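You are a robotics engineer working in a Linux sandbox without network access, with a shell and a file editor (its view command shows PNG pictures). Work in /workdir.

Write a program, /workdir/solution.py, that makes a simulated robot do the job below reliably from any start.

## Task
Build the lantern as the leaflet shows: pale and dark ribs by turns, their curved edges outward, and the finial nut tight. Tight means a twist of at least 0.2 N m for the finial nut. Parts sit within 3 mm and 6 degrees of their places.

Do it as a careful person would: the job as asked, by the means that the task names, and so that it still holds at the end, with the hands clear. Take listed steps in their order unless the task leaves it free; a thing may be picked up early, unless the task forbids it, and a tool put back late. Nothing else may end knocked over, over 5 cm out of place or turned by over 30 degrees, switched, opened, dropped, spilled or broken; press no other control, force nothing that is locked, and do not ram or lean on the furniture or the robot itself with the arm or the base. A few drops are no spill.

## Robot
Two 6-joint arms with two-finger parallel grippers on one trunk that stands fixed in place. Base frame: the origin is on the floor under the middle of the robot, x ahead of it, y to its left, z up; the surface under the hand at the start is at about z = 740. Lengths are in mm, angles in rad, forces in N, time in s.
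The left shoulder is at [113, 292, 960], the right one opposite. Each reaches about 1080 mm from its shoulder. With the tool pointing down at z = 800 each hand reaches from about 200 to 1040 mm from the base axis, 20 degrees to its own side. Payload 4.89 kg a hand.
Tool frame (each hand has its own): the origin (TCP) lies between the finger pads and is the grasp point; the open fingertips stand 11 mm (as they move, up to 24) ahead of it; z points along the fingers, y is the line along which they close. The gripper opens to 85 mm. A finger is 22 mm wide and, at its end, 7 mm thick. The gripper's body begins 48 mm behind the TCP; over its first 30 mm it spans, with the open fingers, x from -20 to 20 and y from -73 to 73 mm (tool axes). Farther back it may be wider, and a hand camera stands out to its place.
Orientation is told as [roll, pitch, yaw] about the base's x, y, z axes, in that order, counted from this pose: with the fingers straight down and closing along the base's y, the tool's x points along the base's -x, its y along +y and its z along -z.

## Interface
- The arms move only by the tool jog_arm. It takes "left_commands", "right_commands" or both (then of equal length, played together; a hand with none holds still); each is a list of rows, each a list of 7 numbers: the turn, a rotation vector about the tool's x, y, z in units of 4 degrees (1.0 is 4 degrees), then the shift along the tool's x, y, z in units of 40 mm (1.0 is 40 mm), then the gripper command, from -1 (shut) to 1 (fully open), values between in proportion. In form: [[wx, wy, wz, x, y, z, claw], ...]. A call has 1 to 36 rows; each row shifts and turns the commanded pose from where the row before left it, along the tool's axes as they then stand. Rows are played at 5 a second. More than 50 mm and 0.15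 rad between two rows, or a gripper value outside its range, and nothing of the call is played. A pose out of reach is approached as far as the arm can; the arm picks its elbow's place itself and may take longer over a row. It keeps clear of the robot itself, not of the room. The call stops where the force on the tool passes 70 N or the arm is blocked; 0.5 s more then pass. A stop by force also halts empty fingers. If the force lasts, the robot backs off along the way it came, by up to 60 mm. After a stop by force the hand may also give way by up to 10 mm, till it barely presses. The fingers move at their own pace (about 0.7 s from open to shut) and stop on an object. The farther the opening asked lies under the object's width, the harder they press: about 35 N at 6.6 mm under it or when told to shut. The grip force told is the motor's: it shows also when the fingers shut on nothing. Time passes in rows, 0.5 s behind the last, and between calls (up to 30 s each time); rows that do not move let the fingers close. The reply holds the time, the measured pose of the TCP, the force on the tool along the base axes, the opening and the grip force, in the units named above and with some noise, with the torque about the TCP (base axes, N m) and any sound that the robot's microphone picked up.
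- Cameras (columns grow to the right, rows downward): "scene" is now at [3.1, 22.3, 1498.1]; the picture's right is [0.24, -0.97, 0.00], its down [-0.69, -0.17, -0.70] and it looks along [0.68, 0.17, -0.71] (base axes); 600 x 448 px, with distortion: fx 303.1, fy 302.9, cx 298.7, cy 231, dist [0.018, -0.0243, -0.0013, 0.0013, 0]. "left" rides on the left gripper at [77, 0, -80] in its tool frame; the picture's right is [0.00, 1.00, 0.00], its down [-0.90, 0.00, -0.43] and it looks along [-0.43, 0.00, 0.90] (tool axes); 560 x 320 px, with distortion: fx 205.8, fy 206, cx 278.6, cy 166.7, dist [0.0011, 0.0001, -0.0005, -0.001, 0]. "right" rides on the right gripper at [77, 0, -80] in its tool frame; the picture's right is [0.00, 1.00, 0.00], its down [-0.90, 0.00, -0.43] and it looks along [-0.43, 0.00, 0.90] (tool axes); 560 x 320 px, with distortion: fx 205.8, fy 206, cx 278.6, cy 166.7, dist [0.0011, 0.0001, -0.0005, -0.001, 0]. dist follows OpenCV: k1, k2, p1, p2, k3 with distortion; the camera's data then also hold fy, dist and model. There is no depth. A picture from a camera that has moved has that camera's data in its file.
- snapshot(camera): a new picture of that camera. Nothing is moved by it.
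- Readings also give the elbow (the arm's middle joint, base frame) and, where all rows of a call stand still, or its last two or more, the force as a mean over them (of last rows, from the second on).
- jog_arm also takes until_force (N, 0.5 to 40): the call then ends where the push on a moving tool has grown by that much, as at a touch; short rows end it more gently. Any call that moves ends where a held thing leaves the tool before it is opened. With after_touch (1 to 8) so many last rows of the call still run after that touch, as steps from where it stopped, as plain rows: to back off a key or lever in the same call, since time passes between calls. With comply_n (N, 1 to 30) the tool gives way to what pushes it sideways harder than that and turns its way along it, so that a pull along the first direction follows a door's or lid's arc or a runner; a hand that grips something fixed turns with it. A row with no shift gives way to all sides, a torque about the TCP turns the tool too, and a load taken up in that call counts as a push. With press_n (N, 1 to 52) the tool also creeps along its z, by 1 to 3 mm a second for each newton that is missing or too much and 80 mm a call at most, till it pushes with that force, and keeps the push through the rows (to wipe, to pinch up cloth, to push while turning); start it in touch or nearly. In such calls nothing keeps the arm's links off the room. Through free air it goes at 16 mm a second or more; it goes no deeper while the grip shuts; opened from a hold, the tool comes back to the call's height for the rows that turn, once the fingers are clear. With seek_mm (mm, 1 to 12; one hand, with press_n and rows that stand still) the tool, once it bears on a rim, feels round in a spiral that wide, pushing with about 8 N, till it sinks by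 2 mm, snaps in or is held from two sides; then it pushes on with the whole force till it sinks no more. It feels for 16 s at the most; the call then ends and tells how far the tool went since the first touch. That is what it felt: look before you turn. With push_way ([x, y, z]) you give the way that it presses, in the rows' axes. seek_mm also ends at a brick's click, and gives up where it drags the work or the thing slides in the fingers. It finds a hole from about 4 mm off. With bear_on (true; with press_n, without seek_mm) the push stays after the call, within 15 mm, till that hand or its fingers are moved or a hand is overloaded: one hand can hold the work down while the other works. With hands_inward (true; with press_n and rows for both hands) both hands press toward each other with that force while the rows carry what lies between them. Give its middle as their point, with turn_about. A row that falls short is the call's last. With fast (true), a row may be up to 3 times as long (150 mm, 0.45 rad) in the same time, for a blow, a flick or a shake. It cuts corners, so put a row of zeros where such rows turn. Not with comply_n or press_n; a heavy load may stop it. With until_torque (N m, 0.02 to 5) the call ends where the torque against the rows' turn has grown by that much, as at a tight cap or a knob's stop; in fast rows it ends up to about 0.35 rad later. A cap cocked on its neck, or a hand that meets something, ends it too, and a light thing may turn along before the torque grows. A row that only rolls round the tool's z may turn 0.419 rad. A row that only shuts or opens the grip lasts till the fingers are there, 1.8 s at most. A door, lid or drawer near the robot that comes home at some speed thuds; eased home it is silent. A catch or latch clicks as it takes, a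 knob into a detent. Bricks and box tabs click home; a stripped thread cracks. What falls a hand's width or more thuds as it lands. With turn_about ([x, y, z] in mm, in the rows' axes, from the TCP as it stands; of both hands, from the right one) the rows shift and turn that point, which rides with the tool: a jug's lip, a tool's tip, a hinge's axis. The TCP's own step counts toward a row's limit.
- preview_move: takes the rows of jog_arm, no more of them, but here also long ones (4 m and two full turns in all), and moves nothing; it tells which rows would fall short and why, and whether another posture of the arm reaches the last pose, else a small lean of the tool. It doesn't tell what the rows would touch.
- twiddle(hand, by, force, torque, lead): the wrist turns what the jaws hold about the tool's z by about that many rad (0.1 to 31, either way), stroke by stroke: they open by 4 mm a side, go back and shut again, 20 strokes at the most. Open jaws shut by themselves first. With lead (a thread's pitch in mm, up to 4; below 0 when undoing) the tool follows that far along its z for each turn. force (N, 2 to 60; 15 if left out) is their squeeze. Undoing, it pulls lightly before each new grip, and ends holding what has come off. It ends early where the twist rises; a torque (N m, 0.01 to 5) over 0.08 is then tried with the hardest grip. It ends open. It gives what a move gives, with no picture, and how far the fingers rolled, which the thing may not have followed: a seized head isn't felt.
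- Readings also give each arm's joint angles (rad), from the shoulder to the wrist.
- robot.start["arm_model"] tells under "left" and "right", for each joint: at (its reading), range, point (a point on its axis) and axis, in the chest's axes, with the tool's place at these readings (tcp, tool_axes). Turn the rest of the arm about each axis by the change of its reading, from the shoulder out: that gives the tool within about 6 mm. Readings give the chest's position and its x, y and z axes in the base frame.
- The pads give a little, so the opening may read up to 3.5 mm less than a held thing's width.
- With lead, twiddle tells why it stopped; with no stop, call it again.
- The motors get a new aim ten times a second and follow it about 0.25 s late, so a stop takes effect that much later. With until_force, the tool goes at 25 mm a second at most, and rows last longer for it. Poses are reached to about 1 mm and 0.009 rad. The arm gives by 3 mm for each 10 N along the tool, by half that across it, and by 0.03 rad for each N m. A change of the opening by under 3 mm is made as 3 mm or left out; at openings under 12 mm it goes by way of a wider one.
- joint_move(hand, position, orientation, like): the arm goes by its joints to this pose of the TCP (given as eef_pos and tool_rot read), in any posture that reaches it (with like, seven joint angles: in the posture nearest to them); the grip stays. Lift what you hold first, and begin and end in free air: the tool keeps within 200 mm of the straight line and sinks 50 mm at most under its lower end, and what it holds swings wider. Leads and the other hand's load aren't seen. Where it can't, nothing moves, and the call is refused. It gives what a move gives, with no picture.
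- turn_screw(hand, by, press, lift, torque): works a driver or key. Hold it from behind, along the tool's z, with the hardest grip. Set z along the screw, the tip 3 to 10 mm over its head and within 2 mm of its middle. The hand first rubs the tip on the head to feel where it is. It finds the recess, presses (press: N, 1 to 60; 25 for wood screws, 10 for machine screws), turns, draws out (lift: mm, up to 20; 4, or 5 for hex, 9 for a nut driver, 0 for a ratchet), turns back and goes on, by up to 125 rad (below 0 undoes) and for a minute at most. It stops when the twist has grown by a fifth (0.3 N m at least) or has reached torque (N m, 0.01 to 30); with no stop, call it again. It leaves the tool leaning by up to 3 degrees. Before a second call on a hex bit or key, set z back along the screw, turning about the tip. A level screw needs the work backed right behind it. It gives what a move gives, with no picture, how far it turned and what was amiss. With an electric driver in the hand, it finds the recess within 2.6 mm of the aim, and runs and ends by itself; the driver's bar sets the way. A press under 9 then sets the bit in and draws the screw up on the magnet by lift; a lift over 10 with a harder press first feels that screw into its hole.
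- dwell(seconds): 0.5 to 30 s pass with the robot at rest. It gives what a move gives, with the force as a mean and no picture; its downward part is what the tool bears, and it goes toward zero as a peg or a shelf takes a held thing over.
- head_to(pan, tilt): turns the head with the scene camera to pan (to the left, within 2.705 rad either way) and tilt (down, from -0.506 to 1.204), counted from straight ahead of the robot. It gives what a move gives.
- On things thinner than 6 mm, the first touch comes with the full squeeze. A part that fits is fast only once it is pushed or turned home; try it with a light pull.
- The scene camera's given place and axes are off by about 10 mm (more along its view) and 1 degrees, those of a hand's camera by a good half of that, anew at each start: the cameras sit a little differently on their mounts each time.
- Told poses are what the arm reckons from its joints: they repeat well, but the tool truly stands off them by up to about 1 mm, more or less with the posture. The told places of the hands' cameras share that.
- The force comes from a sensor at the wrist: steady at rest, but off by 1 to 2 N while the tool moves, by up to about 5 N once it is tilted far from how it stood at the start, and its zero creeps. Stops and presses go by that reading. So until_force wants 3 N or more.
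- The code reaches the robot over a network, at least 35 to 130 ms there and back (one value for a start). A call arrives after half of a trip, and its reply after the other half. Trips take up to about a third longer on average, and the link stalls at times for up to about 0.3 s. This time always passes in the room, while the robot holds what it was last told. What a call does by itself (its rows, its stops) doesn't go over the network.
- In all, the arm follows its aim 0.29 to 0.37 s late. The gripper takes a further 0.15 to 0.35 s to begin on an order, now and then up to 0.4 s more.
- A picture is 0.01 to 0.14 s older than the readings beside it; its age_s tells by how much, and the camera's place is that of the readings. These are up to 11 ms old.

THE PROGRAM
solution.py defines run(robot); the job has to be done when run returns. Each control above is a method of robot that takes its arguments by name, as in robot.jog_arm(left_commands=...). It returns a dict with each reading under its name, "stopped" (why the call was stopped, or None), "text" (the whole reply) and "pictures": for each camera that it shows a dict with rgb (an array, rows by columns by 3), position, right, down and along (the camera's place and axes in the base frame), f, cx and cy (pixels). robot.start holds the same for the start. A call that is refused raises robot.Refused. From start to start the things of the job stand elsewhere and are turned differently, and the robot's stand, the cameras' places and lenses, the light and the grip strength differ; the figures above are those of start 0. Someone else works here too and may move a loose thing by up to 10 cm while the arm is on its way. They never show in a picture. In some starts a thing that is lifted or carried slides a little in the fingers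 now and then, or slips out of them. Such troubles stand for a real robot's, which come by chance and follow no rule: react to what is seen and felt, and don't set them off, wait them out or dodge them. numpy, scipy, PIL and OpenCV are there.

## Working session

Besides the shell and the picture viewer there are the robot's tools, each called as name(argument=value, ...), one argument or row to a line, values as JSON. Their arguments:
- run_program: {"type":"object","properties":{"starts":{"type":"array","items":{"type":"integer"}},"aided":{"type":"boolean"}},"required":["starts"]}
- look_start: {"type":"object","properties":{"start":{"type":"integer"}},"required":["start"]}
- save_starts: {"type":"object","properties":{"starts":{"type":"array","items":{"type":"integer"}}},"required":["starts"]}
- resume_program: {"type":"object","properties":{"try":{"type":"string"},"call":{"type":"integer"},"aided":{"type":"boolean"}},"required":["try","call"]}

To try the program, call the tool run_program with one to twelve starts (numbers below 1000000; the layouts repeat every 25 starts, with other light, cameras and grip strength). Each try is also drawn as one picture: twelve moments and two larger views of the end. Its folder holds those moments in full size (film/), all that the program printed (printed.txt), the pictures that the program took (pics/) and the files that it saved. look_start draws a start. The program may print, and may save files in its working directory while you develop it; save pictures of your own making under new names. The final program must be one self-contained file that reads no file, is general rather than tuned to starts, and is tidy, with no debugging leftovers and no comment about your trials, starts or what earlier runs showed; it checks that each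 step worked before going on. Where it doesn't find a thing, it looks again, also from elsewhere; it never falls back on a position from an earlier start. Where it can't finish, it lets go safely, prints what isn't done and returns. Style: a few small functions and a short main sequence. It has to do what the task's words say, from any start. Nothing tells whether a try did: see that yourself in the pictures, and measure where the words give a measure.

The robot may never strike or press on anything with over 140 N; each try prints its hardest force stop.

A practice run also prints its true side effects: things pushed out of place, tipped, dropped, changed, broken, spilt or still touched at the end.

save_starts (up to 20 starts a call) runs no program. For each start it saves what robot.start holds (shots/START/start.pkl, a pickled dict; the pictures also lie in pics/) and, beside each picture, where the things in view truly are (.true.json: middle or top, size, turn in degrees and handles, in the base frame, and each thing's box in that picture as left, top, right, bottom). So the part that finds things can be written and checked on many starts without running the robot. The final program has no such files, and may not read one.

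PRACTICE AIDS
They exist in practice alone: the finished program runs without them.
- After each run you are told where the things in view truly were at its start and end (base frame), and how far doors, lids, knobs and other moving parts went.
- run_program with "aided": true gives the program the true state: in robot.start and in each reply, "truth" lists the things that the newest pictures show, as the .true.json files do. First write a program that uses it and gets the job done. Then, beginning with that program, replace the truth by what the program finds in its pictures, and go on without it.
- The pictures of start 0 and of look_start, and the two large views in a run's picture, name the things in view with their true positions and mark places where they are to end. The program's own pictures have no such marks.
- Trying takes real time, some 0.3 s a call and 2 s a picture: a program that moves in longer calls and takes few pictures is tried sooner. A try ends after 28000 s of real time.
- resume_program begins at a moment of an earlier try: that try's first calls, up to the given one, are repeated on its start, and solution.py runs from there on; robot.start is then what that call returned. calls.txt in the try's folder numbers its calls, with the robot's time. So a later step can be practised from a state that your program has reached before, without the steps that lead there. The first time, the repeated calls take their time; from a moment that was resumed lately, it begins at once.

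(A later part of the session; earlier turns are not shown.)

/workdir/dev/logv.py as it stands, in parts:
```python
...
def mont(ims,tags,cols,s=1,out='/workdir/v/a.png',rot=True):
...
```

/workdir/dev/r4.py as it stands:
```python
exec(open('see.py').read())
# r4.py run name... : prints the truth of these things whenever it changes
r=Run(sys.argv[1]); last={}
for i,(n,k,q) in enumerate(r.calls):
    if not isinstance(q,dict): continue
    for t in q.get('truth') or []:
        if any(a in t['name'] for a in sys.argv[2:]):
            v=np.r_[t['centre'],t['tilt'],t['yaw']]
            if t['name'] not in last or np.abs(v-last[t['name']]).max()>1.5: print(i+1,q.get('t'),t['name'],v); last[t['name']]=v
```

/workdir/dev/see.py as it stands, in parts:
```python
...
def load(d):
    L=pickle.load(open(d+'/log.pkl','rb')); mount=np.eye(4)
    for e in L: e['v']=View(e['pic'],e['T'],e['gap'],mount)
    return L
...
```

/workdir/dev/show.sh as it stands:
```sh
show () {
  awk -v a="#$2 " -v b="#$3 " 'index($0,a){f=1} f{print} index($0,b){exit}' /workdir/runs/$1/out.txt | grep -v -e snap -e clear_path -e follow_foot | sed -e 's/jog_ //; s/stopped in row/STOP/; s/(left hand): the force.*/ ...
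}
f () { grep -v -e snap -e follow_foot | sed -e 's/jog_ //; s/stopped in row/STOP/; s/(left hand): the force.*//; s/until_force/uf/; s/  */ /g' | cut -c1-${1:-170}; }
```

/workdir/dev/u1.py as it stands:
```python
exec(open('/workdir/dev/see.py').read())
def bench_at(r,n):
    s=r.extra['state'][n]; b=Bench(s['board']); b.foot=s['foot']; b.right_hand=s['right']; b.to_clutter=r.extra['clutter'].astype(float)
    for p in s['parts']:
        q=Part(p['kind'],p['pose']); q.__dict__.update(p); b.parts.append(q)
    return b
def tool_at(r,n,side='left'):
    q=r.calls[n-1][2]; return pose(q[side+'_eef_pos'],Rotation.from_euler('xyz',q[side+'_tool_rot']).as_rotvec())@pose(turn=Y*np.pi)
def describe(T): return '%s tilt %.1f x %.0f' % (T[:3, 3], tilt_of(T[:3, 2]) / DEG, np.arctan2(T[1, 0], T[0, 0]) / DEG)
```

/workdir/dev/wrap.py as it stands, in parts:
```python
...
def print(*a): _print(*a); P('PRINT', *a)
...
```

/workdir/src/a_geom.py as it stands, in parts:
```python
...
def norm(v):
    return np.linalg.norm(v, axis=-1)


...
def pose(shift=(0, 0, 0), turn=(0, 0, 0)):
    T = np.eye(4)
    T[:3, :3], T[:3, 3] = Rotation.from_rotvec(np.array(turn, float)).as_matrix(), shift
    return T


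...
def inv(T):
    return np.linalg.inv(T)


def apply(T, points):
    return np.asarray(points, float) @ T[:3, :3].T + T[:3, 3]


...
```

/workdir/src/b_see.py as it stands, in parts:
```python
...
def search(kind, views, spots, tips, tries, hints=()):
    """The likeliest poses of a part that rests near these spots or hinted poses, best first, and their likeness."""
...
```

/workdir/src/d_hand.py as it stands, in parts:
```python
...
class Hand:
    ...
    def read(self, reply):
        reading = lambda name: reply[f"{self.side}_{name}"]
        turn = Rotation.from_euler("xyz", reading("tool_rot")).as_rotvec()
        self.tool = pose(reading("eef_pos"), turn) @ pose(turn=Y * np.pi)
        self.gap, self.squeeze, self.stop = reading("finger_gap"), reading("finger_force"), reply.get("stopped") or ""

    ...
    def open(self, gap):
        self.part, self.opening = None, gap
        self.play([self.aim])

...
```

View /workdir/v/a.png

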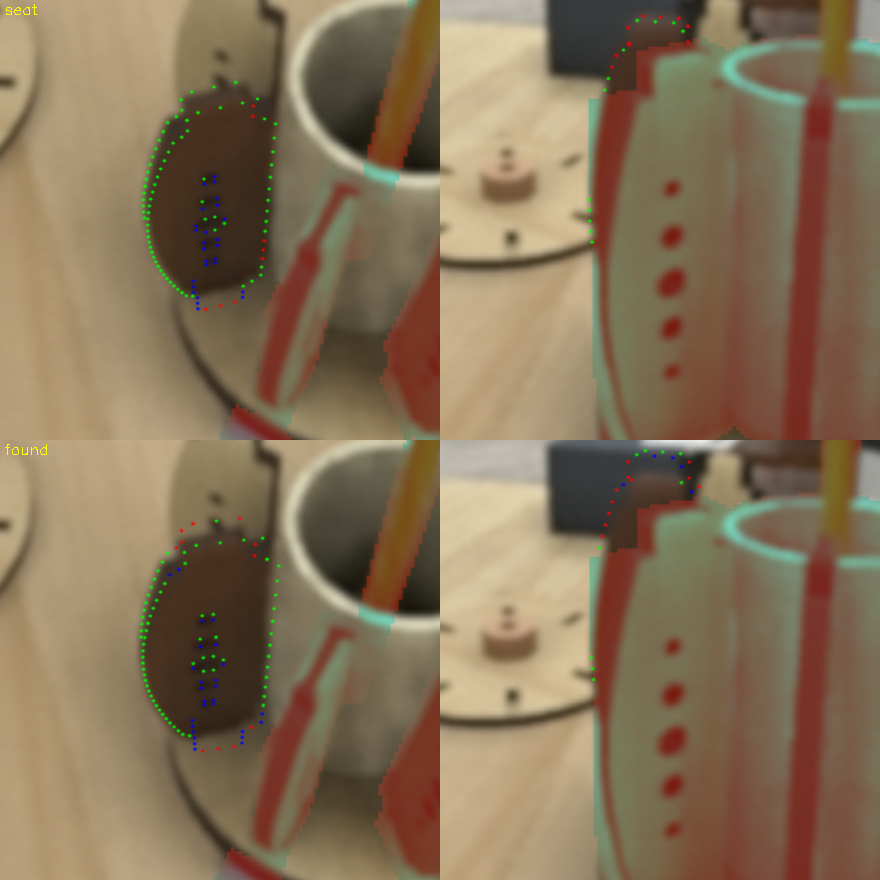

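```bash
cd /workdir; . dev/show.sh; grep -n "PRINT\|^mount" runs/021_start355/out.txt | head -22 | tr '\n' ';'; echo; cd dev; python3 r4.py 021_start355 "rib" foot 2>&1 | awk '!s[$3 $4 $5 $6 $7 $8]++' | awk '{l[NR]=$0} END{for(i=1;i<=NR;i++) if (l[i] ~ /dark/ && i>9) print l[i]}' | head -30; python3 r4.py 021_start353 "dark rib" 2>&1 | awk '!s[$3 $4 $5 $6 $7 $8]++' | tail -n +28 | head -20
```

```text
50:mount puck;90:mount ring;129:mount shade;173:mount pale rib;187:PRINT The pale rib: it slipped out of the fingers.;216:PRINT The pale rib: it isn't where it was seen.;247:PRINT The pale rib: it isn't where it was seen.;278:PRINT The pale rib: it isn't where it was seen.;307:PRINT The pale rib: it isn't where it was seen.;337:PRINT The pale rib: it isn't where it was seen.;374:PRINT The pale rib: it slipped out of the fingers.;447:PRINT The pale rib: it slipped out of the fingers.;540:mount pale rib;571:mount pale rib;599:mount pale rib;631:mount dark rib;664:mount dark rib;696:mount dark rib;725:mount dark rib;916:PRINT The dark rib: it is not to be seen.;1087:PRINT The dark rib: it is not to be seen.;1258:PRINT The dark rib: it is not to be seen.;
335 718.1 dark rib [985. 470. 813.   0.  45.]
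336 720.6 dark rib [984. 470. 857.   0.  45.]
337 723.8 dark rib [802. 364. 864.   0.  45.]
338 725.7 dark rib [803. 364. 841.   0.  45.]
339 726.6 dark rib [802. 363. 841.   0.  45.]
340 728.0 dark rib [802. 363. 835.   0.  45.]
341 746.2 dark rib [803. 362. 823.   2.  45.]
342 748.4 dark rib [802. 364. 823.   0.  45.]
355 776.6 dark rib [950. 505. 857.   0.  45.]
356 781.7 dark rib [801. 288. 862.   0. -45.]
357 783.6 dark rib [801. 288. 839.   0. -45.]
359 786.4 dark rib [802. 288. 823.   0. -45.]
360 803.8 dark rib [803. 288. 823.   1. -45.]
361 805.7 dark rib [803. 288. 823.   0. -45.]
373 828.3 dark rib [ 585.  139.  813.    0. -135.]
374 830.8 dark rib [ 585.  139.  858.    0. -135.]
375 834.6 dark rib [ 726.  288.  864.    0. -135.]
376 836.5 dark rib [ 725.  288.  841.    0. -135.]
377 837.5 dark rib [ 726.  288.  841.    0. -135.]
378 839.5 dark rib [ 727.  288.  823.    0. -135.]
390 863.3 dark rib [ 548.  173.  841.    7. -135.]
391 870.8 dark rib [725. 365. 848.   7. 135.]
392 872.5 dark rib [725. 365. 837.   7. 135.]
394 890.9 dark rib [724. 364. 837.   7. 135.]
395 892.7 dark rib [520. 479. 309. 156. -94.]
396 895.8 dark rib [100. 786.   5.  90.  55.]
826 2128.4 dark rib [ 733.  277.  827.    9. -134.]
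826 2128.4 dark rib [807. 278. 823.  10. -44.]
826 2128.4 dark rib [807. 354. 831.   9.  46.]
827 2130.9 dark rib [ 727.  287.  823.    0. -134.]
211 472.8 dark rib [787. 235. 910.  24. -45.]
211 472.8 dark rib [808. 287. 830.   6.  39.]
212 474.7 dark rib [919. 135. 749.  85. -94.]
212 474.7 dark rib [819. 276. 827.   8.  39.]
213 477.8 dark rib [918. 133. 743.  90. -92.]
228 508.1 dark rib [919. 136. 743.  90. -91.]
229 510.6 dark rib [919. 136. 788.  90. -91.]
231 518.1 dark rib [ 666.  174. 1009.   90. -134.]
232 519.5 dark rib [ 666.  173. 1009.   90. -134.]
235 525.2 dark rib [ 666.  173. 1010.   90. -134.]
238 533.4 dark rib [ 661.  178. 1015.    1. -135.]
240 535.7 dark rib [ 659.  178. 1015.    0. -135.]
243 540.5 dark rib [ 659.  179. 1015.    0. -135.]
250 552.8 dark rib [ 660.  178. 1015.    0. -134.]
253 563.5 dark rib [ 660.  178. 1060.    0. -134.]
254 570.6 dark rib [690. 328. 864.   1. 135.]
255 572.5 dark rib [690. 328. 842.   1. 135.]
256 574.5 dark rib [690. 328. 819.   1. 135.]
257 575.8 dark rib [680. 338. 811.  12. 135.]
258 578.9 dark rib [303. 993.   5.  90. 155.]
```

```bash
cd /workdir; . dev/show.sh; show 021_start355 386 397 190; echo; sed -n '173,250p' runs/021_start355/out.txt | f 180 | grep -v clear_path
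```

```text
 #386 t=856 l 1 [551. 177. 931.8] F [ 0.5 1. -0.3] gap 26.0 
 shift_of (0.0s) dark rib 0.4 edges 0.73 ERR [ 0.4 0.4 -0.8] true tilt 0 yaw -135.0
 #388 t=859 l 8 {'uf': 8} [551.7 176.9 872.1] F [-0.1 -0.2 -0.8] gap 26.0 
 #389 t=861 l 1 [551.7 177. 872.1] F [-0.2 -0.3 -1. ] gap 6.1 
 #390 t=863 l 4 {'uf': 20} [551.8 176.8 916.9] F [-0.1 0. -0.5] gap 6.1 
put
 #391 t=871 l 23 [729.2 361.6 923.5] F [-0.6 0.1 -0.1] gap 6.1 
lower
 #392 t=872 l 6 {'uf': 6} [728.9 361.6 912.2] F [1.1 0.5 0.6] gap 6.1 STOP 6 
 #393 t=874 l 9 {'uf': 6} [728.8 361.6 912.2] F [0.6 0.5 0.7] gap 6.1 STOP 3 
 #394 t=891 l 3 {'press_n': 8} [727.2 360. 910.9] F [-0.8 0.3 7.6] gap 6.1 the left tool went since the first touch: [-1.6, -1.4, -1.4]
 #395 t=893 l 1 [727.2 360. 910.8] F [ 0. -0.5 -0.4] gap 19.9 
 #396 t=896 l 4 {'uf': 15} [727.2 359.9 966.3] F [-0.1 -0.2 -0.5] gap 19.9 heard: thud, thud
find dark rib
 #397 t=899 l 13 [609. 359.3 976.9] F [0.3 2.1 3.7] gap 19.9 

mount pale rib
 plan_seating (0.1s) lean 20 width 6 open 26 at [1018.6 432.7 874.9] tilt 160.0 x -135
take pale rib
 #90 t=195 l 17 [1003.6 419. 931.2] F [-0.2 0.2 0.7] gap 26.0 
 #91 t=196 l 1 [1003.6 418.9 931. ] F [-0.1 0.2 0.6] gap 26.0 
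 shift_of (0.0s) pale rib 0.3 edges 0.66 ERR [-0.4 0.7 -0.8] true tilt 0 yaw 45.0
 #93 t=199 l 8 {'uf': 8} [1018. 433.3 874.4] F [0.4 1.2 0.2] gap 26.0 
 #94 t=201 l 1 [1018.1 433.3 874.5] F [0.8 0.3 0.4] gap 6.1 
 #95 t=203 l 4 {'uf': 20} [1018.1 433.3 919.2] F [ 0.6 0.1 -0.5] gap 6.1 
put
 #96 t=206 l 13 [876.9 362.1 950.2] F [0.6 1.2 0.9] gap 0.0 STOP 8 (left hand): the held thing left the tool; the commanded pose is now the measu
PRINT The pale rib: it slipped out of the fingers.
recover pale rib
 #97 t=207 l 1 [876.9 361.9 950. ] F [0.8 1.3 0.7] gap 14.1 
 #98 t=210 l 4 {'uf': 15} [ 858.6 356.5 1006.4] F [0.5 1.8 0.3] gap 14.1 
find pale rib
 #99 t=214 l 17 [815.5 464.3 942.5] F [0.2 1.4 4.5] gap 14.1 
 #101 t=217 l 10 [874.7 373.5 979.1] F [-0.7 0.4 -0.3] gap 14.1 
 recognise (0.1s) pale rib 0.13 [873.7 361.2 751.1] tilt 1.2 x 15 ERR [-70.6 -40.5 1. ] true tilt 0 yaw 32.0
 seek_out (1.2s) pale rib 0.60 [944.8 402.1 748.9] tilt 1.2 x 29 ERR [-0. 0.2 -1.1] true tilt 0 yaw 32.0
 #103 t=225 l 27 [886.4 297.7 940.2] F [-0.6 0.8 1. ] gap 14.1 
 #105 t=228 l 8 [939.3 389.9 977.2] F [-0.3 -0.2 -1.3] gap 14.1 
 recognise (0.1s) pale rib 0.41 [957.3 420.7 754. ] tilt 0.2 x 33 ERR [11.2 19.4 4. ] true tilt 0 yaw 32.0
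 plan_seating (0.1s) lean 5 width 6 open 26 at [955.3 419.2 876.3] tilt 174.8 x -147
take pale rib
 #107 t=230 l 6 [951. 415.7 936.3] F [-0.5 0.5 -0.3] gap 14.1 
 #108 t=231 l 1 [951. 415.7 936.2] F [-0.6 0.5 0.1] gap 26.0 
 shift_of (0.0s) pale rib inf edges 0.09 ERR [11.2 19.4 4. ] true tilt 0 yaw 32.0
PRINT The pale rib: it isn't where it was seen.
recover pale rib
 #110 t=232 l 1 [951. 415.7 936.2] F [-0.6 0.4 -0.3] gap 26.0 
 #111 t=235 l 5 {'uf': 15} [946.5 412.8 995.9] F [-0.3 0.3 -0.3] gap 26.0 
find pale rib
 #112 t=239 l 14 [854.8 479.5 942.8] F [1.4 1.5 5.1] gap 26.0 
 #114 t=242 l 10 [951.1 430.5 979.3] F [ 0. -0.1 0.8] gap 26.0 
 recognise (0.1s) pale rib 0.16 [957.3 420.7 751. ] tilt 0.2 x 33 ERR [11.2 19.4 1. ] true tilt 0 yaw 32.0
 seek_out (1.1s) pale rib 0.65 [946.2 401.8 749.4] tilt 0.3 x 30 ERR [ 0.3 0.2 -0.6] true tilt 0 yaw 32.0
 #116 t=249 l 23 [887.5 297.8 941.8] F [-0.4 1. -0.2] gap 26.0 
 #118 t=251 l 8 [940.2 390.2 977.9] F [-0.1 -0.3 -0.6] gap 26.0 
 recognise (0.1s) pale rib 0.43 [956. 418.3 884.2] tilt 179.7 x 34 ERR [10.1 17.4 10.2] true tilt 0 yaw 32.0
 plan_seating (0.1s) None
 plan_regrip (0.0s) None
 plan_handover (0.1s) lean 175 width 6 open 26 at [954.3 417.1 882.5] tilt 174.8 x -146
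take pale rib
 #120 t=254 l 6 [950.2 413.3 942.1] F [ 0. -0.1 -0.5] gap 26.0 
 #121 t=255 l 1 [950.2 413.3 942.4] F [-0.1 -0.4 -0.7] gap 26.0 
 shift_of (0.0s) pale rib inf edges 0.08 ERR [10.1 17.4 10.2] true tilt 0 yaw 32.0
PRINT The pale rib: it isn't where it was seen.
recover pale rib
 #123 t=256 l 1 [950.2 413.3 942.4] F [-0.2 -0.3 -0.5] gap 26.0 
 #124 t=259 l 5 {'uf': 15} [ 945.2 409.8 1002.5] F [-0.2 0.4 -0.3] gap 26.0 
```

```bash
cd /workdir; cat > dev/v2.py <<'E'
exec(open('/workdir/dev/u1.py').read())
# natural slides and slips: truth of the held part in the tool's frame, call by call
tot=0; starts=0
for d in sorted(glob.glob('/workdir/runs/01[5-9]_*')+glob.glob('/workdir/runs/02*_*')):
    if not os.path.exists(d+'/log.pkl'): continue
    L=pickle.load(open(d+'/log.pkl','rb')); calls=L[1]; held=None; ev=[]; n=0
    inj=set()
    import re
    txt=open(d+'/out.txt').read()
    for m in re.finditer(r'INJECT.*\n +#(\d+)',txt): inj.add(int(m[1]))
    for i,(name,k,q) in enumerate(calls):
        if not isinstance(q,dict) or 't' not in q or 'right_commands' in k: continue
        T=pose(q['left_eef_pos'],Rotation.from_euler('xyz',q['left_tool_rot']).as_rotvec())@pose(turn=Y*np.pi)
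        grip=q['left_finger_force']>10 and q['left_finger_gap']>3
        tr=q.get('truth') or []
        if held and 'left the tool' in (q.get('stopped') or '') and i+1 not in inj:
            ev.append('  SLIP #%d %s call %d after %.1fs %s'%(i+1,held['name'],held['n']+1,q['t']-held['t'],'uf' if 'until_force' in k else ''))
        if not grip: held=None; continue
        if held is None:
            c=[t for t in tr if re.search('rib|puck|ring|shade|crown|roof|nut',t['name'])]
            if not c: continue
            t=min(c,key=lambda t:norm(t['centre']-apply(T,Z*35)))
            held=dict(name=t['name'],rel=apply(inv(T),t['centre']),t=q['t'],n=0,tilt=t['tilt'],z=T[:3,2]); n+=1; continue
        held['n']+=1
        c=[t for t in tr if t['name']==held['name']]
        if not c: continue
        t=min(c,key=lambda t:norm(t['centre']-apply(T,held['rel']))); rel=apply(inv(T),t['centre']); dv=rel-held['rel']
        if 3.5<norm(dv)<45 and 'press_n' not in k and name=='jog_arm' and not q.get('stopped'):
            ev.append('  slide #%d %s call %d after %.1fs d %s tilt %s->%s %s'%(i+1,held['name'],held['n'],q['t']-held['t'],dv.round(),held['tilt'],t['tilt'],'uf' if 'until_force' in k else ''))
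        if norm(dv)<45: held['rel']=rel; held['tilt']=t['tilt']
    tot+=n; starts+=1
    if ev: print(d[14:],n); print('\n'.join(ev))
print(starts,tot)
E
python3 dev/v2.py > v/slides.txt; grep -c SLIP v/slides.txt; grep -c slide v/slides.txt; cut -c1-100 v/slides.txt | head -130
```

```text
14
24
015_start300 4
  SLIP #343 pale rib call 2 after 5.1s 
015_start308 5
  slide #118 pale rib call 2 after 6.4s d [-0. -0.  4.] tilt 0->0 
016_start305 16
  SLIP #159 dark rib call 1 after 2.4s uf
017_start323 18
  SLIP #81 tube shade call 2 after 5.1s 
  slide #225 pale rib call 2 after 6.8s d [ 0. -1.  3.] tilt 0->0 
  SLIP #321 dark rib call 1 after 2.7s uf
017_start326 18
  slide #170 pale rib call 1 after 2.5s d [-2. -0. 18.] tilt 0->0 uf
  SLIP #340 dark rib call 1 after 11.9s uf
  slide #370 dark rib call 1 after 2.5s d [ 5. -0.  7.] tilt 75->74 uf
  SLIP #413 dark rib call 1 after 2.3s uf
019_start330 20
  slide #350 pale rib call 1 after 2.6s d [-13.   0.   1.] tilt 2->20 uf
019_start336 21
  slide #121 pale rib call 2 after 16.5s d [4. 1. 0.] tilt 90->90 
  slide #158 pale rib call 2 after 5.8s d [ 1. -0.  5.] tilt 0->0 
  slide #197 pale rib call 1 after 2.6s d [ 1. -0. 10.] tilt 0->0 uf
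019_start339 18
  slide #303 dark rib call 2 after 6.0s d [-1. -0.  4.] tilt 0->0 
020_start341 20
  slide #187 pale rib call 1 after 2.5s d [-2.  0. 12.] tilt 1->1 uf
  slide #350 lantern roof call 2 after 11.0s d [ 4. -1.  7.] tilt 38->65 uf
  SLIP #356 lantern roof call 8 after 29.3s uf
020_start345 12
  slide #137 pale rib call 2 after 7.3s d [-1.  1.  8.] tilt 0->1 
  slide #192 dark rib call 2 after 7.7s d [0. 0. 4.] tilt 0->0 
021_start342 26
  SLIP #316 finial nut call 1 after 1.7s uf
021_start343 23
  SLIP #530 finial nut call 2 after 5.1s 
  SLIP #655 finial nut call 1 after 2.5s uf
021_start345 26
  slide #103 pale rib call 2 after 6.0s d [ 3. -0.  4.] tilt 0->0 
  slide #122 pale rib call 2 after 6.1s d [-0. -0.  5.] tilt 0->0 
  slide #205 dark rib call 1 after 2.6s d [-5.  0.  1.] tilt 0->6 uf
021_start349 12
  slide #181 dark rib call 1 after 2.5s d [-2.  0. 22.] tilt 0->2 uf
  slide #218 dark rib call 2 after 9.9s d [-1. -1.  3.] tilt 0->1 
021_start351 20
  slide #250 slotted crown call 1 after 2.5s d [-0. 28.  7.] tilt 176->148 uf
021_start352 2
  SLIP #58 lamp ring call 2 after 8.1s 
021_start353 13
  slide #205 dark rib call 1 after 2.5s d [-20.   1.  -2.] tilt 1->23 uf
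  slide #294 dark rib call 1 after 2.5s d [-7. -0.  1.] tilt 7->9 uf
  slide #295 dark rib call 2 after 6.1s d [-21.   3. -10.] tilt 9->36 
  slide #297 dark rib call 4 after 8.5s d [-3.  2. -3.] tilt 37->41 uf
021_start355 16
  SLIP #96 pale rib call 2 after 5.0s 
  SLIP #181 pale rib call 2 after 4.9s 
  SLIP #222 pale rib call 2 after 13.9s 
  slide #390 dark rib call 1 after 2.7s d [ 1.  0. 17.] tilt 0->7 uf
45 642
```

```bash
cd /workdir; cat dev/t2.py | tail -70 | cut -c1-200; ls runs/013*/ | head -20
```

```text
    for t in H.truth: tr[t['name'].split()[-1]]=t
    ribs=list({tuple(t['centre']):t for t in robot.start['truth']+H.truth if 'rib' in t['name']}.values())
    def place_of(t):
        if 'rib' in t['name']: return pose([*t['centre'][:2],751],Z*t['yaw']*DEG)
        return pose([*t['centre'][:2],t['centre'][2]-t['size'][2]/2])
    W={k:solids_of(k,place_of(tr[k])) for k in SIZE if k in tr}
    for i,t in enumerate(ribs): W[i]=solids_of('rib',place_of(t))
    W['fix']=[drum(F,66,-26,0),drum(F,3.5,0,154),box(B,(-272,-60,-26),(-244,130,-10)),box(B,(244,-60,-26),(272,130,-10))]
    def do(k,lean,height):
        if k not in tr or tr[k]['tilt']>6: return
        P_=place_of(tr[k]); own=W.pop(k); S=sum(W.values(),[])
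        def score(y):
            G,w=grasp(k,y,lean,height); T=P_@G
            if not reachable(T) or not reachable(pose(Z*50)@T): return -99
            return min(clearance(np.vstack([moved(pose(Z*d)@T,np.vstack([BODY_BALLS,finger_balls(min(85,w+18))])),arm_balls(pose(Z*d)@T)]),S) for d in (0,30,60))
        ys=np.arange(-180,180,10)*DEG; sc=[min(score(y),20)-abs(y+.5) for y in ys]; y=ys[np.argmax(sc)]
        if max(sc)<2: W[k]=own; return
        G,w=grasp(k,y,lean,height); P('==',k,y/DEG,max(sc))
        T=P_@G; H.claw=min(85,w+18)/42.5-1
        H.via(pose(Z*50)@T); H.snap(k+' pre'); t=near(H,k,0)
        if t and norm(np.subtract(t['centre'],tr[k]['centre']))>2: print('MOVED',k,tr[k]['centre'],t['centre'],t['tilt']); tr[k]=t; W[k]=solids_of(k,place_of(t)); return do(k,lean,height)
        if not H.go(T,step=10,until_force=8): H.show('down')
        H.grip(0); G=inv(P_)@H.T; c0=Z*SIZE[k][1]/2
        H.go(pose(Z*40)@H.aim); H.show('lift'); H.snap(k+' lifted'); inhand(H,k,c0,G,'lifted')
        yaw=-45*DEG-y
        if k=='crown': yaw=(np.round((tr[k]['yaw']*DEG+yaw)/(np.pi/4))*np.pi/4)-tr[k]['yaw']*DEG
        at=lambda z: F@pose(Z*z,Z*yaw)@G
        if not H.via(at(165),1060 if k=='shade' else 1020): print('stop',k,H.reply['stopped'])
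        H.show('carried'); H.snap(k+' hover'); d=inhand(H,k,c0,G,'hover')
        if H.gap<10 or d is None: return
        G=pose(-(pose(turn=-Z*yaw)[:3,:3]@d))@G
        H.go(at(158)); H.settle(at(158),inv(G)[:3,3])
        ok=H.go(pose(-Z*14)@H.aim,step=3,until_force=4); H.show('enter')
        if k=='nut': H.grip(50); H.go(pose(Z*80)@H.aim); return
        if not ok: ok=H.go(pose(-Z*8)@H.aim,step=3,until_force=5); H.show('enter2')
        if not ok:
            H.play([H.aim]*3,press_n=8,seek_mm=5,push_way=list(map(float,-H.T[2,:3]))); H.show('seek')
        d=H.T[2,3]-at(SEAT[k])[2,3]
        H.go(pose(-Z*(d+4))@H.aim,step=10,until_force=8); H.show('seat %.1f'%(H.T[2,3]-at(SEAT[k])[2,3]))
        H.grip(min(85,w+14)); H.go(H.aim@pose([0,0,-50]),pose(Z*50)@H.aim@pose([0,0,-70])); H.snap(k+' done')
    def rib(i,a):
        t=ribs[i]; P_=place_of(t)@pose([RIBX,0,0]); P('== rib',t['name'],t['centre'],a)
        flip=abs(a)<10
        for lean in (0,10,15,20,25):
            G=hand_pose([0,0,97],0 if flip else np.pi,lean*DEG*(1 if flip else -1))@pose([0,0,-24.3])
            if reachable(pose(Z*25)@P_@G): break
        T=P_@G; H.claw=24/42.5-1; P('lean',lean,twist_of(T))
        H.via(H.high(T,T[2,3]+45),1020); H.snap('rib pre'); q=near(H,'rib',t['centre'])
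        if q and norm(np.subtract(q['centre'],t['centre']))>2: print('MOVED rib',t['centre'],q['centre'],q['tilt']); return
        H.go(pose(Z*32)@T,T,step=10,until_force=8); H.show('down')
        H.grip(0); G=inv(P_)@H.T; c0=np.array([3.5,0,62])
        H.go(pose(Z*22)@H.aim,step=8); H.show('lift')
        at=lambda z,r=50: F@pose(turn=Z*a*DEG)@pose([r,0,z])@G
        if not H.go(H.high(H.aim,1060),H.high(at(3),1060),at(40,56),at(10)): print('stop rib',H.reply['stopped'])
        H.show('carried'); H.snap('rib hover'); d=inhand(H,'rib',c0,G,'hover')
        del W[i]
        if H.gap<2.5: H.go(H.high(H.aim)); return
        H.go(at(3)); H.settle(at(3),inv(G)[:3,3])
        ok=H.go(pose(-Z*22)@H.aim,step=3,until_force=5); H.show('in %.1f'%(H.T[2,3]-at(-15)[2,3]))
        if H.T[2,3]-at(-15)[2,3]>5:
            H.play([H.aim]*3,press_n=8,seek_mm=4,push_way=list(map(float,-H.T[2,:3]))); H.show('seek %.1f'%(H.T[2,3]-at(-15)[2,3]))
        H.grip(20); H.go(pose(Z*60)@H.aim)
    do('puck',40*DEG,2); do('ring',40*DEG,2); do('shade',33*DEG,70)
    order=sorted(range(len(ribs)),key=lambda i:('dark' in ribs[i]['name'],ribs[i]['centre'][0]))
    for i,a in zip(order,[90,180,0,-90,45,135,-135,-45]):
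        rib(i,a)
    W['fix'].append(drum(F,72,0,120)); H.via(hand_pose(apply(B,[0,-30,250]),-.8)); H.snap('ribs')
    do('crown',0,8); do('roof',0,1.5); do('nut',0,2)
    H.via(hand_pose(apply(B,[0,0,340]),-45*DEG)); H.snap('end')
RIBX=-3.5
runs/013_start200/:
calls.txt
film
film.png
log.pkl
out.txt
pics
printed.txt
solution.py
tr.pkl

runs/013_start201/:
calls.txt
film
film.png
log.pkl
out.txt
pics
printed.txt
solution.py
```

```bash
cd /workdir; grep -h "hover" runs/013*/out.txt | head -3; for d in runs/013*; do echo $d $(grep -A12 "== rib" $d/out.txt | grep -i "hover" | sed 's/.*\[/[/' | tr -s ' ' | tr '\n' ' '); done; python3 - <<'E'
import pickle
L=pickle.load(open('/workdir/runs/013_start203/log.pkl','rb')); print([ (i,e['tag']) for i,e in enumerate(L)][-32:], L[-1].keys())
E
```

```text
snap 3 puck hover
INHAND hover puck [-0.2  0.1  0.4] 0 35.0 50.3
snap 7 ring hover
runs/013_start200 snap 14 rib hover [ 0.2 -0. -0.6] 0 90.0 6.1 snap 16 rib hover [-0.6 0.3 -0.2] 0 180.0 6.1 snap 18 rib hover [-0.3 0.7 0.3] 0 0.0 6.1 snap 20 rib hover [ 1.2 -0.3 0.1] 0 -90.0 6.1 snap 22 rib hover [ 0.8 0.1 -0.2] 0 44.0 6.1 snap 24 rib hover [-0.8 -0.7 0.4] 0 135.0 6.1 snap 26 rib hover [ 0.5 0.6 -0.1] 0 -135.0 6.1 snap 28 rib hover [ 0.5 0.1 -0.9] 0 -45.0 6.1
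runs/013_start201 snap 16 rib hover [-0.1 -0.8 -0.3] 0 90.0 6.1 snap 18 rib hover [ 0.5 0.8 -0.2] 0 180.0 6.1 snap 20 rib hover [-0.1 0. -0.2] 1 0.0 6.1 snap 22 rib hover [-0.4 -0.7 -0.2] 0 -90.0 6.1 snap 24 rib hover [ 1.1 0.2 -0.4] 0 45.0 6.1 snap 26 rib hover [ 0.3 0.1 -0.5] 0 135.0 6.1 snap 28 rib hover [ 0.4 -0. -0. ] 0 -135.0 6.1 snap 30 rib hover [ 0.8 0.4 -0. ] 1 -45.0 6.1
runs/013_start203 snap 14 rib hover [ 1.1 0. -1.2] 1 90.0 6.0 snap 16 rib hover [-0.8 1.4 -0.2] 0 180.0 6.0 snap 18 rib hover [-0.8 0.9 -0.7] 0 0.0 6.0 snap 20 rib hover [-0. 0. -0.4] 0 -90.0 6.0 snap 22 rib hover [ 0.4 1.1 -0.3] 0 45.0 6.0 snap 24 rib hover [ 0.1 1. -0.2] 0 135.0 6.0 snap 26 rib hover [0.8 0.7 0.4] 0 -135.0 6.0 snap 28 rib hover [-0.6 0.2 -0.1] 0 -45.0 6.0
runs/013_start204 snap 10 rib hover [-0.8 -0.6 -0. ] 0 90.0 5.9 snap 12 rib hover [ 0.2 0.9 -0. ] 0 180.0 5.9 snap 14 rib hover [ 0.2 0. -0.1] 0 0.0 5.9 snap 16 rib hover [ -55. -26.9 -177.5] 0 0.0 0.0 snap 18 rib hover [ 0.4 0.9 -0.4] 0 45.0 5.9 snap 20 rib hover [-0.3 -0.6 -0.1] 0 135.0 5.9 snap 22 rib hover [-0.5 0.7 0.5] 0 -136.0 5.9 snap 24 rib hover [0.6 0.3 0.3] 0 -45.0 5.9
runs/013_start209 snap 14 rib hover [ 1.2 -1.6 0. ] 0 90.0 6.0 snap 16 rib hover [ 0.6 1.3 -0.1] 0 179.0 6.0 snap 18 rib hover [ 0.2 -1. 0.5] 0 0.0 6.0 snap 20 rib hover [ 0.6 -1.3 -0.3] 0 -90.0 6.0 snap 22 rib hover [ 1.2 -0.7 -0.7] 0 45.0 6.0 snap 24 rib hover [-0.1 -0.1 -0.8] 0 135.0 6.0 snap 26 rib hover [1. 0.4 0.2] 1 -136.0 6.0 snap 28 rib hover [1.4 0.7 0.5] 0 -44.0 6.0
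runs/013_start210 snap 10 rib hover [ 1.3 -0.6 0.1] 0 90.0 6.0 snap 12 rib hover [-1. -0.1 -0.5] 0 -180.0 6.0 snap 14 rib hover [ -54.3 52.7 -168.2] 0 90.0 0.0 snap 16 rib hover [-0.8 0.3 0.1] 0 -90.0 6.0 snap 18 rib hover [0.5 0.2 0.3] 0 45.0 6.0 snap 20 rib hover [0.1 0.9 0.1] 0 135.0 6.0 snap 22 rib hover [-0.2 1.7 -0.6] 0 -136.0 6.0 snap 24 rib hover [-0.6 0.1 0.3] 0 -45.0 6.0
runs/013_start215 snap 13 rib hover [-0.2 -0.4 -0.2] 0 91.0 6.0 snap 15 rib hover [-0.3 0.3 -0.3] 0 -180.0 6.0 snap 17 rib hover [-0.5 0.4 -0.1] 0 0.0 6.0 snap 19 rib hover [ 0.3 -1.1 0.3] 1 -90.0 6.0 snap 21 rib hover [0.4 0.4 0.5] 0 46.0 6.0 snap 23 rib hover [ 0.8 0.3 -0.5] 0 135.0 6.0 snap 25 rib hover [0.7 0. 0.3] 0 -135.0 6.0 snap 27 rib hover [ 0. 0.6 -0. ] 0 -45.0 6.0
runs/013_start216 snap 10 rib hover [ 0.4 -1.1 -7.2] 1 90.0 6.0 snap 12 rib hover [ 0. -0.8 -0.5] 0 -180.0 6.0 snap 14 rib hover [-0.8 -0.8 -5.6] 1 0.0 6.0 snap 16 rib hover [ 0. -1.4 -4. ] 0 -90.0 6.0 snap 18 rib hover [-0.7 0.2 0.4] 0 45.0 6.0 snap 20 rib hover [ -1.8 0.9 -16.8] 1 135.0 6.0 snap 22 rib hover [-0.6 -0. 0.4] 0 -136.0 6.0 snap 24 rib hover [ 0.8 0.5 -4.5] 0 -45.0 6.0
runs/013_start217 snap 10 rib hover [ 0.6 -3.2 -0.7] 0 90.0 6.0 snap 12 rib hover [ 0.8 -1.2 -0.9] 0 -180.0 6.0 snap 14 rib hover [ 0.5 -0.4 -0.3] 0 0.0 6.0 snap 16 rib hover [-0.2 -2.7 -1. ] 0 -90.0 6.0 snap 18 rib hover [-0.9 -1.5 0. ] 1 45.0 6.0 snap 20 rib hover [ 1.2 0. -0.6] 0 134.0 6.0 snap 22 rib hover [-0.2 -1.7 -0.7] 0 -135.0 6.0 snap 24 rib hover [ 1. -1.2 -0.9] 0 -45.0 6.0
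runs/013_start224 snap 14 rib hover [ 0.8 -2.3 -2.2] 0 90.0 5.9 snap 16 rib hover [ 0.9 -1. -0.6] 0 180.0 5.9 snap 18 rib hover [-0.2 -0.1 -5.5] 0 0.0 5.9 snap 20 rib hover [ -44.8 -18.1 -177. ] 0 1.0 0.0 snap 22 rib hover [ 0.4 -1.9 -4.8] 0 45.0 5.9 snap 24 rib hover [ 0. -1.9 -0.4] 0 135.0 5.9 snap 26 rib hover [-0.7 -1.6 0.4] 0 -135.0 5.9 snap 28 rib hover [ 0.4 -1.1 -0.3] 0 -45.0 5.9
[(10, 'shade lifted'), (11, 'shade hover'), (12, 'shade done'), (13, 'rib pre'), (14, 'rib hover'), (15, 'rib pre'), (16, 'rib hover'), (17, 'rib pre'), (18, 'rib hover'), (19, 'rib pre'), (20, 'rib hover'), (21, 'rib pre'), (22, 'rib hover'), (23, 'rib pre'), (24, 'rib hover'), (25, 'rib pre'), (26, 'rib hover'), (27, 'rib pre'), (28, 'rib hover'), (29, 'ribs'), (30, 'crown pre'), (31, 'crown lifted'), (32, 'crown hover'), (33, 'crown done'), (34, 'roof pre'), (35, 'roof lifted'), (36, 'roof hover'), (37, 'roof done'), (38, 'nut pre'), (39, 'nut lifted'), (40, 'nut hover'), (41, 'end')] dict_keys(['tag', 'T', 'gap', 'pic', 'truth'])
```

```bash
cd /workdir; cat > dev/v3.py <<'E'
exec(open('/workdir/dev/u1.py').read())
ims=[];tags=[]
for s,idx in (('216',(10,12,20,22)),('203',(14,16,22,28))):
    L=pickle.load(open('/workdir/runs/013_start%s/log.pkl'%s,'rb'))
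    for i in idx:
        rgb=L[i]['pic']['rgb']; rgb=rgb if rgb.ndim==3 else cv2.imdecode(rgb,1)
        ims.append(cv2.resize(rgb[100:320,235:325],None,fx=3,fy=3,interpolation=cv2.INTER_CUBIC)); tags.append('%s %d'%(s,i))
mont(ims,tags,4)
E
python3 dev/v3.py
```

```text
(no output)
```

View /workdir/v/a.png

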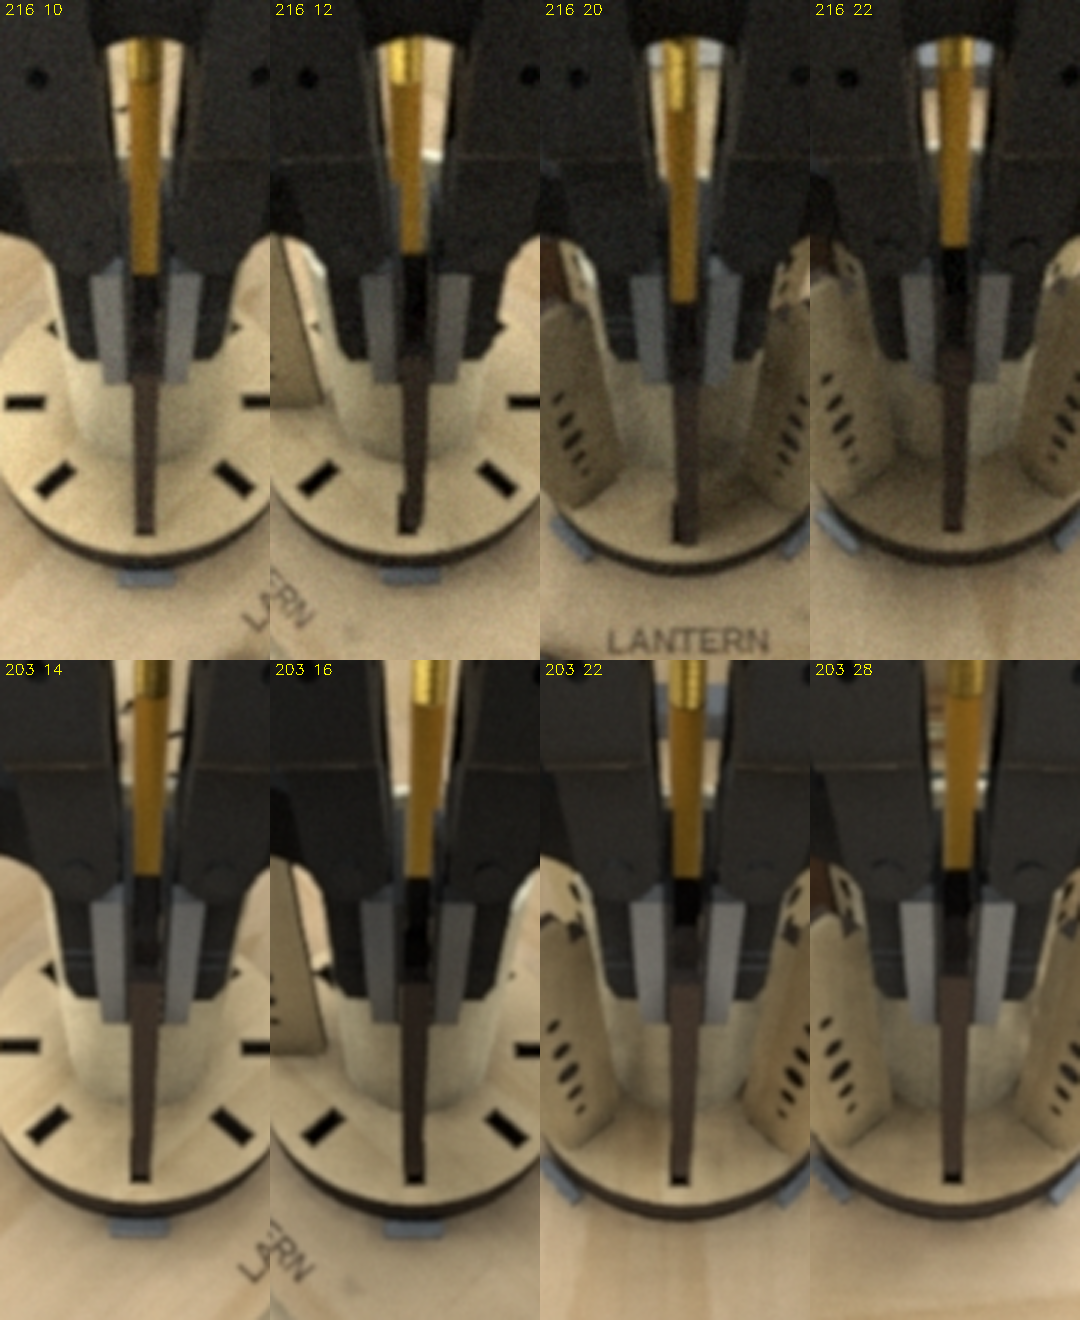

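```bash
cd /workdir; . dev/show.sh; for s in 349; do sed -n '/^mount crown/,$p' runs/021_start$s/out.txt | f 160 | grep -v clear_path | sed -n '14,75p'; done; cd dev; python3 r4.py 021_start349 crown | tail -22
```

```text
put
 INJECT drop at row 11 of 17
 #241 t=570 l 1 [ 728.5 289.9 1012.6] F [0.2 0.1 0.2] gap 0.0 
PRINT The crown: it slipped out of the fingers.
recover crown
 #242 t=571 l 1 [ 728.5 289.9 1012.6] F [0.5 0.2 0.2] gap 14.0 
 #243 t=574 l 5 {'uf': 15} [ 718. 287.3 1071.3] F [ 0.7 0.2 -0.5] gap 14.0 
find crown
 #244 t=576 l 4 [ 716.3 290.4 1059.2] F [ 0.1 -0.1 0.8] gap 14.0 
 #246 t=579 l 10 [ 625.4 231.1 1023.1] F [-0.3 -0.6 2.7] gap 14.0 
 recognise (0.1s) crown 0.15 [728.7 289.9 883.4] tilt 0.1 x 89 ERR [-80.3 200.9 143.4] true tilt 180 yaw 0.0
 seek_out (1.1s) crown 0.73 [809.1 91.1 761.9] tilt 179.4 x 90 ERR [0.1 2. 1.9] true tilt 180 yaw 0.0
 #248 t=583 l 10 [778.2 37.8 916.3] F [-0.9 0.7 1.5] gap 14.0 
 #250 t=586 l 12 [801.4 103.9 965.6] F [ 0.4 0.3 -0.2] gap 14.0 
 recognise (0.1s) crown 0.74 [809.2 89.6 760.3] tilt 180.0 x 90 ERR [0.2 0.6 0.3] true tilt 180 yaw 0.0
 plan_seating (0.1s) None
 plan_seating (0.1s) lean 0 width 28 open 48 at [809.2 89.6 728.5] tilt 0.0 x -75
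 plan_regrip (0.2s) None
 plan_handover (0.2s) None
 plan_push (0.1s) [891.2 97.9 773.6] tilt 160.0 x 180 to [836.2 97.9 773.6]
push crown
 #252 t=588 l 1 [801.3 103.8 965.5] F [-0.1 0.2 -0.3] gap 0.0 
 #253 t=593 l 21 [890.7 118.5 829.2] F [ 0.1 -0.3 -0.1] gap 0.0 
 #254 t=596 l 8 {'uf': 6} [890.4 97.8 773.5] F [ 0.8 0.6 -0.5] gap 0.0 
 #255 t=599 l 7 {'uf': 8} [835.3 97.5 773.5] F [ 0.9 0.4 -1. ] gap 0.0 
 #256 t=602 l 4 {'uf': 15} [834.8 97.6 818.4] F [ 0.7 -0.1 -1.1] gap 0.0 
find crown
 #257 t=604 l 6 [767.8 89.4 916.7] F [0.6 0.6 0.1] gap 0.0 
 #259 t=606 l 8 [661.9 89.3 880.6] F [-0.3 -1.1 2.1] gap 0.0 
 recognise (0.1s) crown 0.14 [781.3 89.4 760.2] tilt 180.0 x 90 ERR [17.3 31.4 0.2] true tilt 180 yaw 28.0
 seek_out (1.3s) crown 0.69 [764.2 58.9 760. ] tilt 179.6 x -17 ERR [ 0.3 0.9 -0. ] true tilt 180 yaw 28.0
 #261 t=612 l 19 [763.6 -2.6 914.9] F [-0.4 1.2 0.9] gap 0.0 
 #263 t=615 l 8 [756.3 71.8 963.5] F [0.7 0.1 0.2] gap 0.0 
 recognise (0.1s) crown 0.75 [763.9 59.2 760.1] tilt 180.0 x -17 ERR [-0.1 1.2 0.1] true tilt 180 yaw 28.0
 plan_seating (0.1s) None
 plan_seating (0.1s) lean 0 width 28 open 48 at [763.9 59.2 728.3] tilt 0.0 x 178
 plan_regrip (0.2s) None
 plan_handover (0.2s) None
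 plan_push (0.1s) [731.3 -19.3 772.8] tilt 180.0 x 180 to [752.4 31.5 772.8]
push crown
 #265 t=616 l 1 [756.4 71.8 963.6] F [ 0.5 -0.1 0.1] gap 0.0 
 #266 t=621 l 19 [730.4 -19.6 832.2] F [ 0.6 0.9 -0.3] gap 0.0 
 #267 t=624 l 8 {'uf': 6} [730.9 -19.2 772.8] F [1. 0.2 0.3] gap 0.0 
 #268 t=627 l 7 {'uf': 8} [751.9 31.5 772.2] F [ 0.3 -0.2 -0.4] gap 0.0 
 #269 t=630 l 4 {'uf': 15} [751.7 31.4 816.7] F [ 0.3 0.3 -0.8] gap 0.0 
find crown
 #270 t=631 l 4 [761.6 85.5 914.7] F [0.6 0.2 0.7] gap 0.0 
 #272 t=634 l 8 [654.8 85.2 878.9] F [ 0.2 -0.9 2.1] gap 0.0 
 recognise (0.1s) crown 0.20 [774.1 84.6 759.8] tilt 180.0 x -17 
 seek_out (1.4s) crown 0.75 [799.7 95.1 759.9] tilt 179.5 x 13 
 #274 t=640 l 21 [739.5 -7.5 878.8] F [-0.9 0.4 1.8] gap 0.0 
 #276 t=644 l 14 [792.7 108.7 962.4] F [ 0.3 0.6 -0.7] gap 0.0 
 recognise (0.1s) crown 0.73 [799.9 95.2 760.3] tilt 180.0 x 13 
 plan_seating (0.1s) None
 plan_seating (0.1s) lean 0 width 28 open 48 at [799.9 95.2 728.5] tilt 0.0 x -152
 plan_regrip (0.2s) None
 plan_handover (0.2s) None
 plan_push (0.1s) [881.9 103.5 773.6] tilt 160.0 x 180 to [826.9 103.5 773.6]
push crown
 #278 t=646 l 1 [792.5 108.5 962.4] F [ 0.3 0.3 -0.8] gap 0.0 
 #279 t=651 l 21 [881.3 125. 828.3] F [ 0.5 -0.2 -0.9] gap 0.0 
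 #280 t=654 l 8 {'uf': 6} [881. 103.8 772.7] F [ 1.2 0.1 -0.7] gap 0.0 
1 3.1 slotted crown [768.  78. 760.   9. -52.]
240 564.1 slotted crown [768.  77. 804.   8. -52.]
241 569.7 slotted crown [809.  89. 750. 180.   0.]
255 599.2 slotted crown [764.  58. 750. 180.  28.]
268 627.0 slotted crown [800.  94. 750. 180.  13.]
281 656.7 slotted crown [760.  55. 750. 179.  50.]
294 684.5 slotted crown [797.  91. 750. 180.  30.]
307 714.2 slotted crown [760.  54. 750. 180.  46.]
329 764.2 slotted crown [801.  96. 750. 180.   6.]
344 801.6 slotted crown [765.  59. 750. 180.  26.]
357 830.8 slotted crown [802.  97. 750. 180.   8.]
370 860.2 slotted crown [770.  63. 752. 171.  26.]
371 862.7 slotted crown [768.  63. 750. 180.  26.]
401 926.2 slotted crown [810. 105. 750. 180. -12.]
414 958.3 slotted crown [774.  68. 750. 180.   6.]
427 987.8 slotted crown [810. 104. 750. 180. -12.]
```

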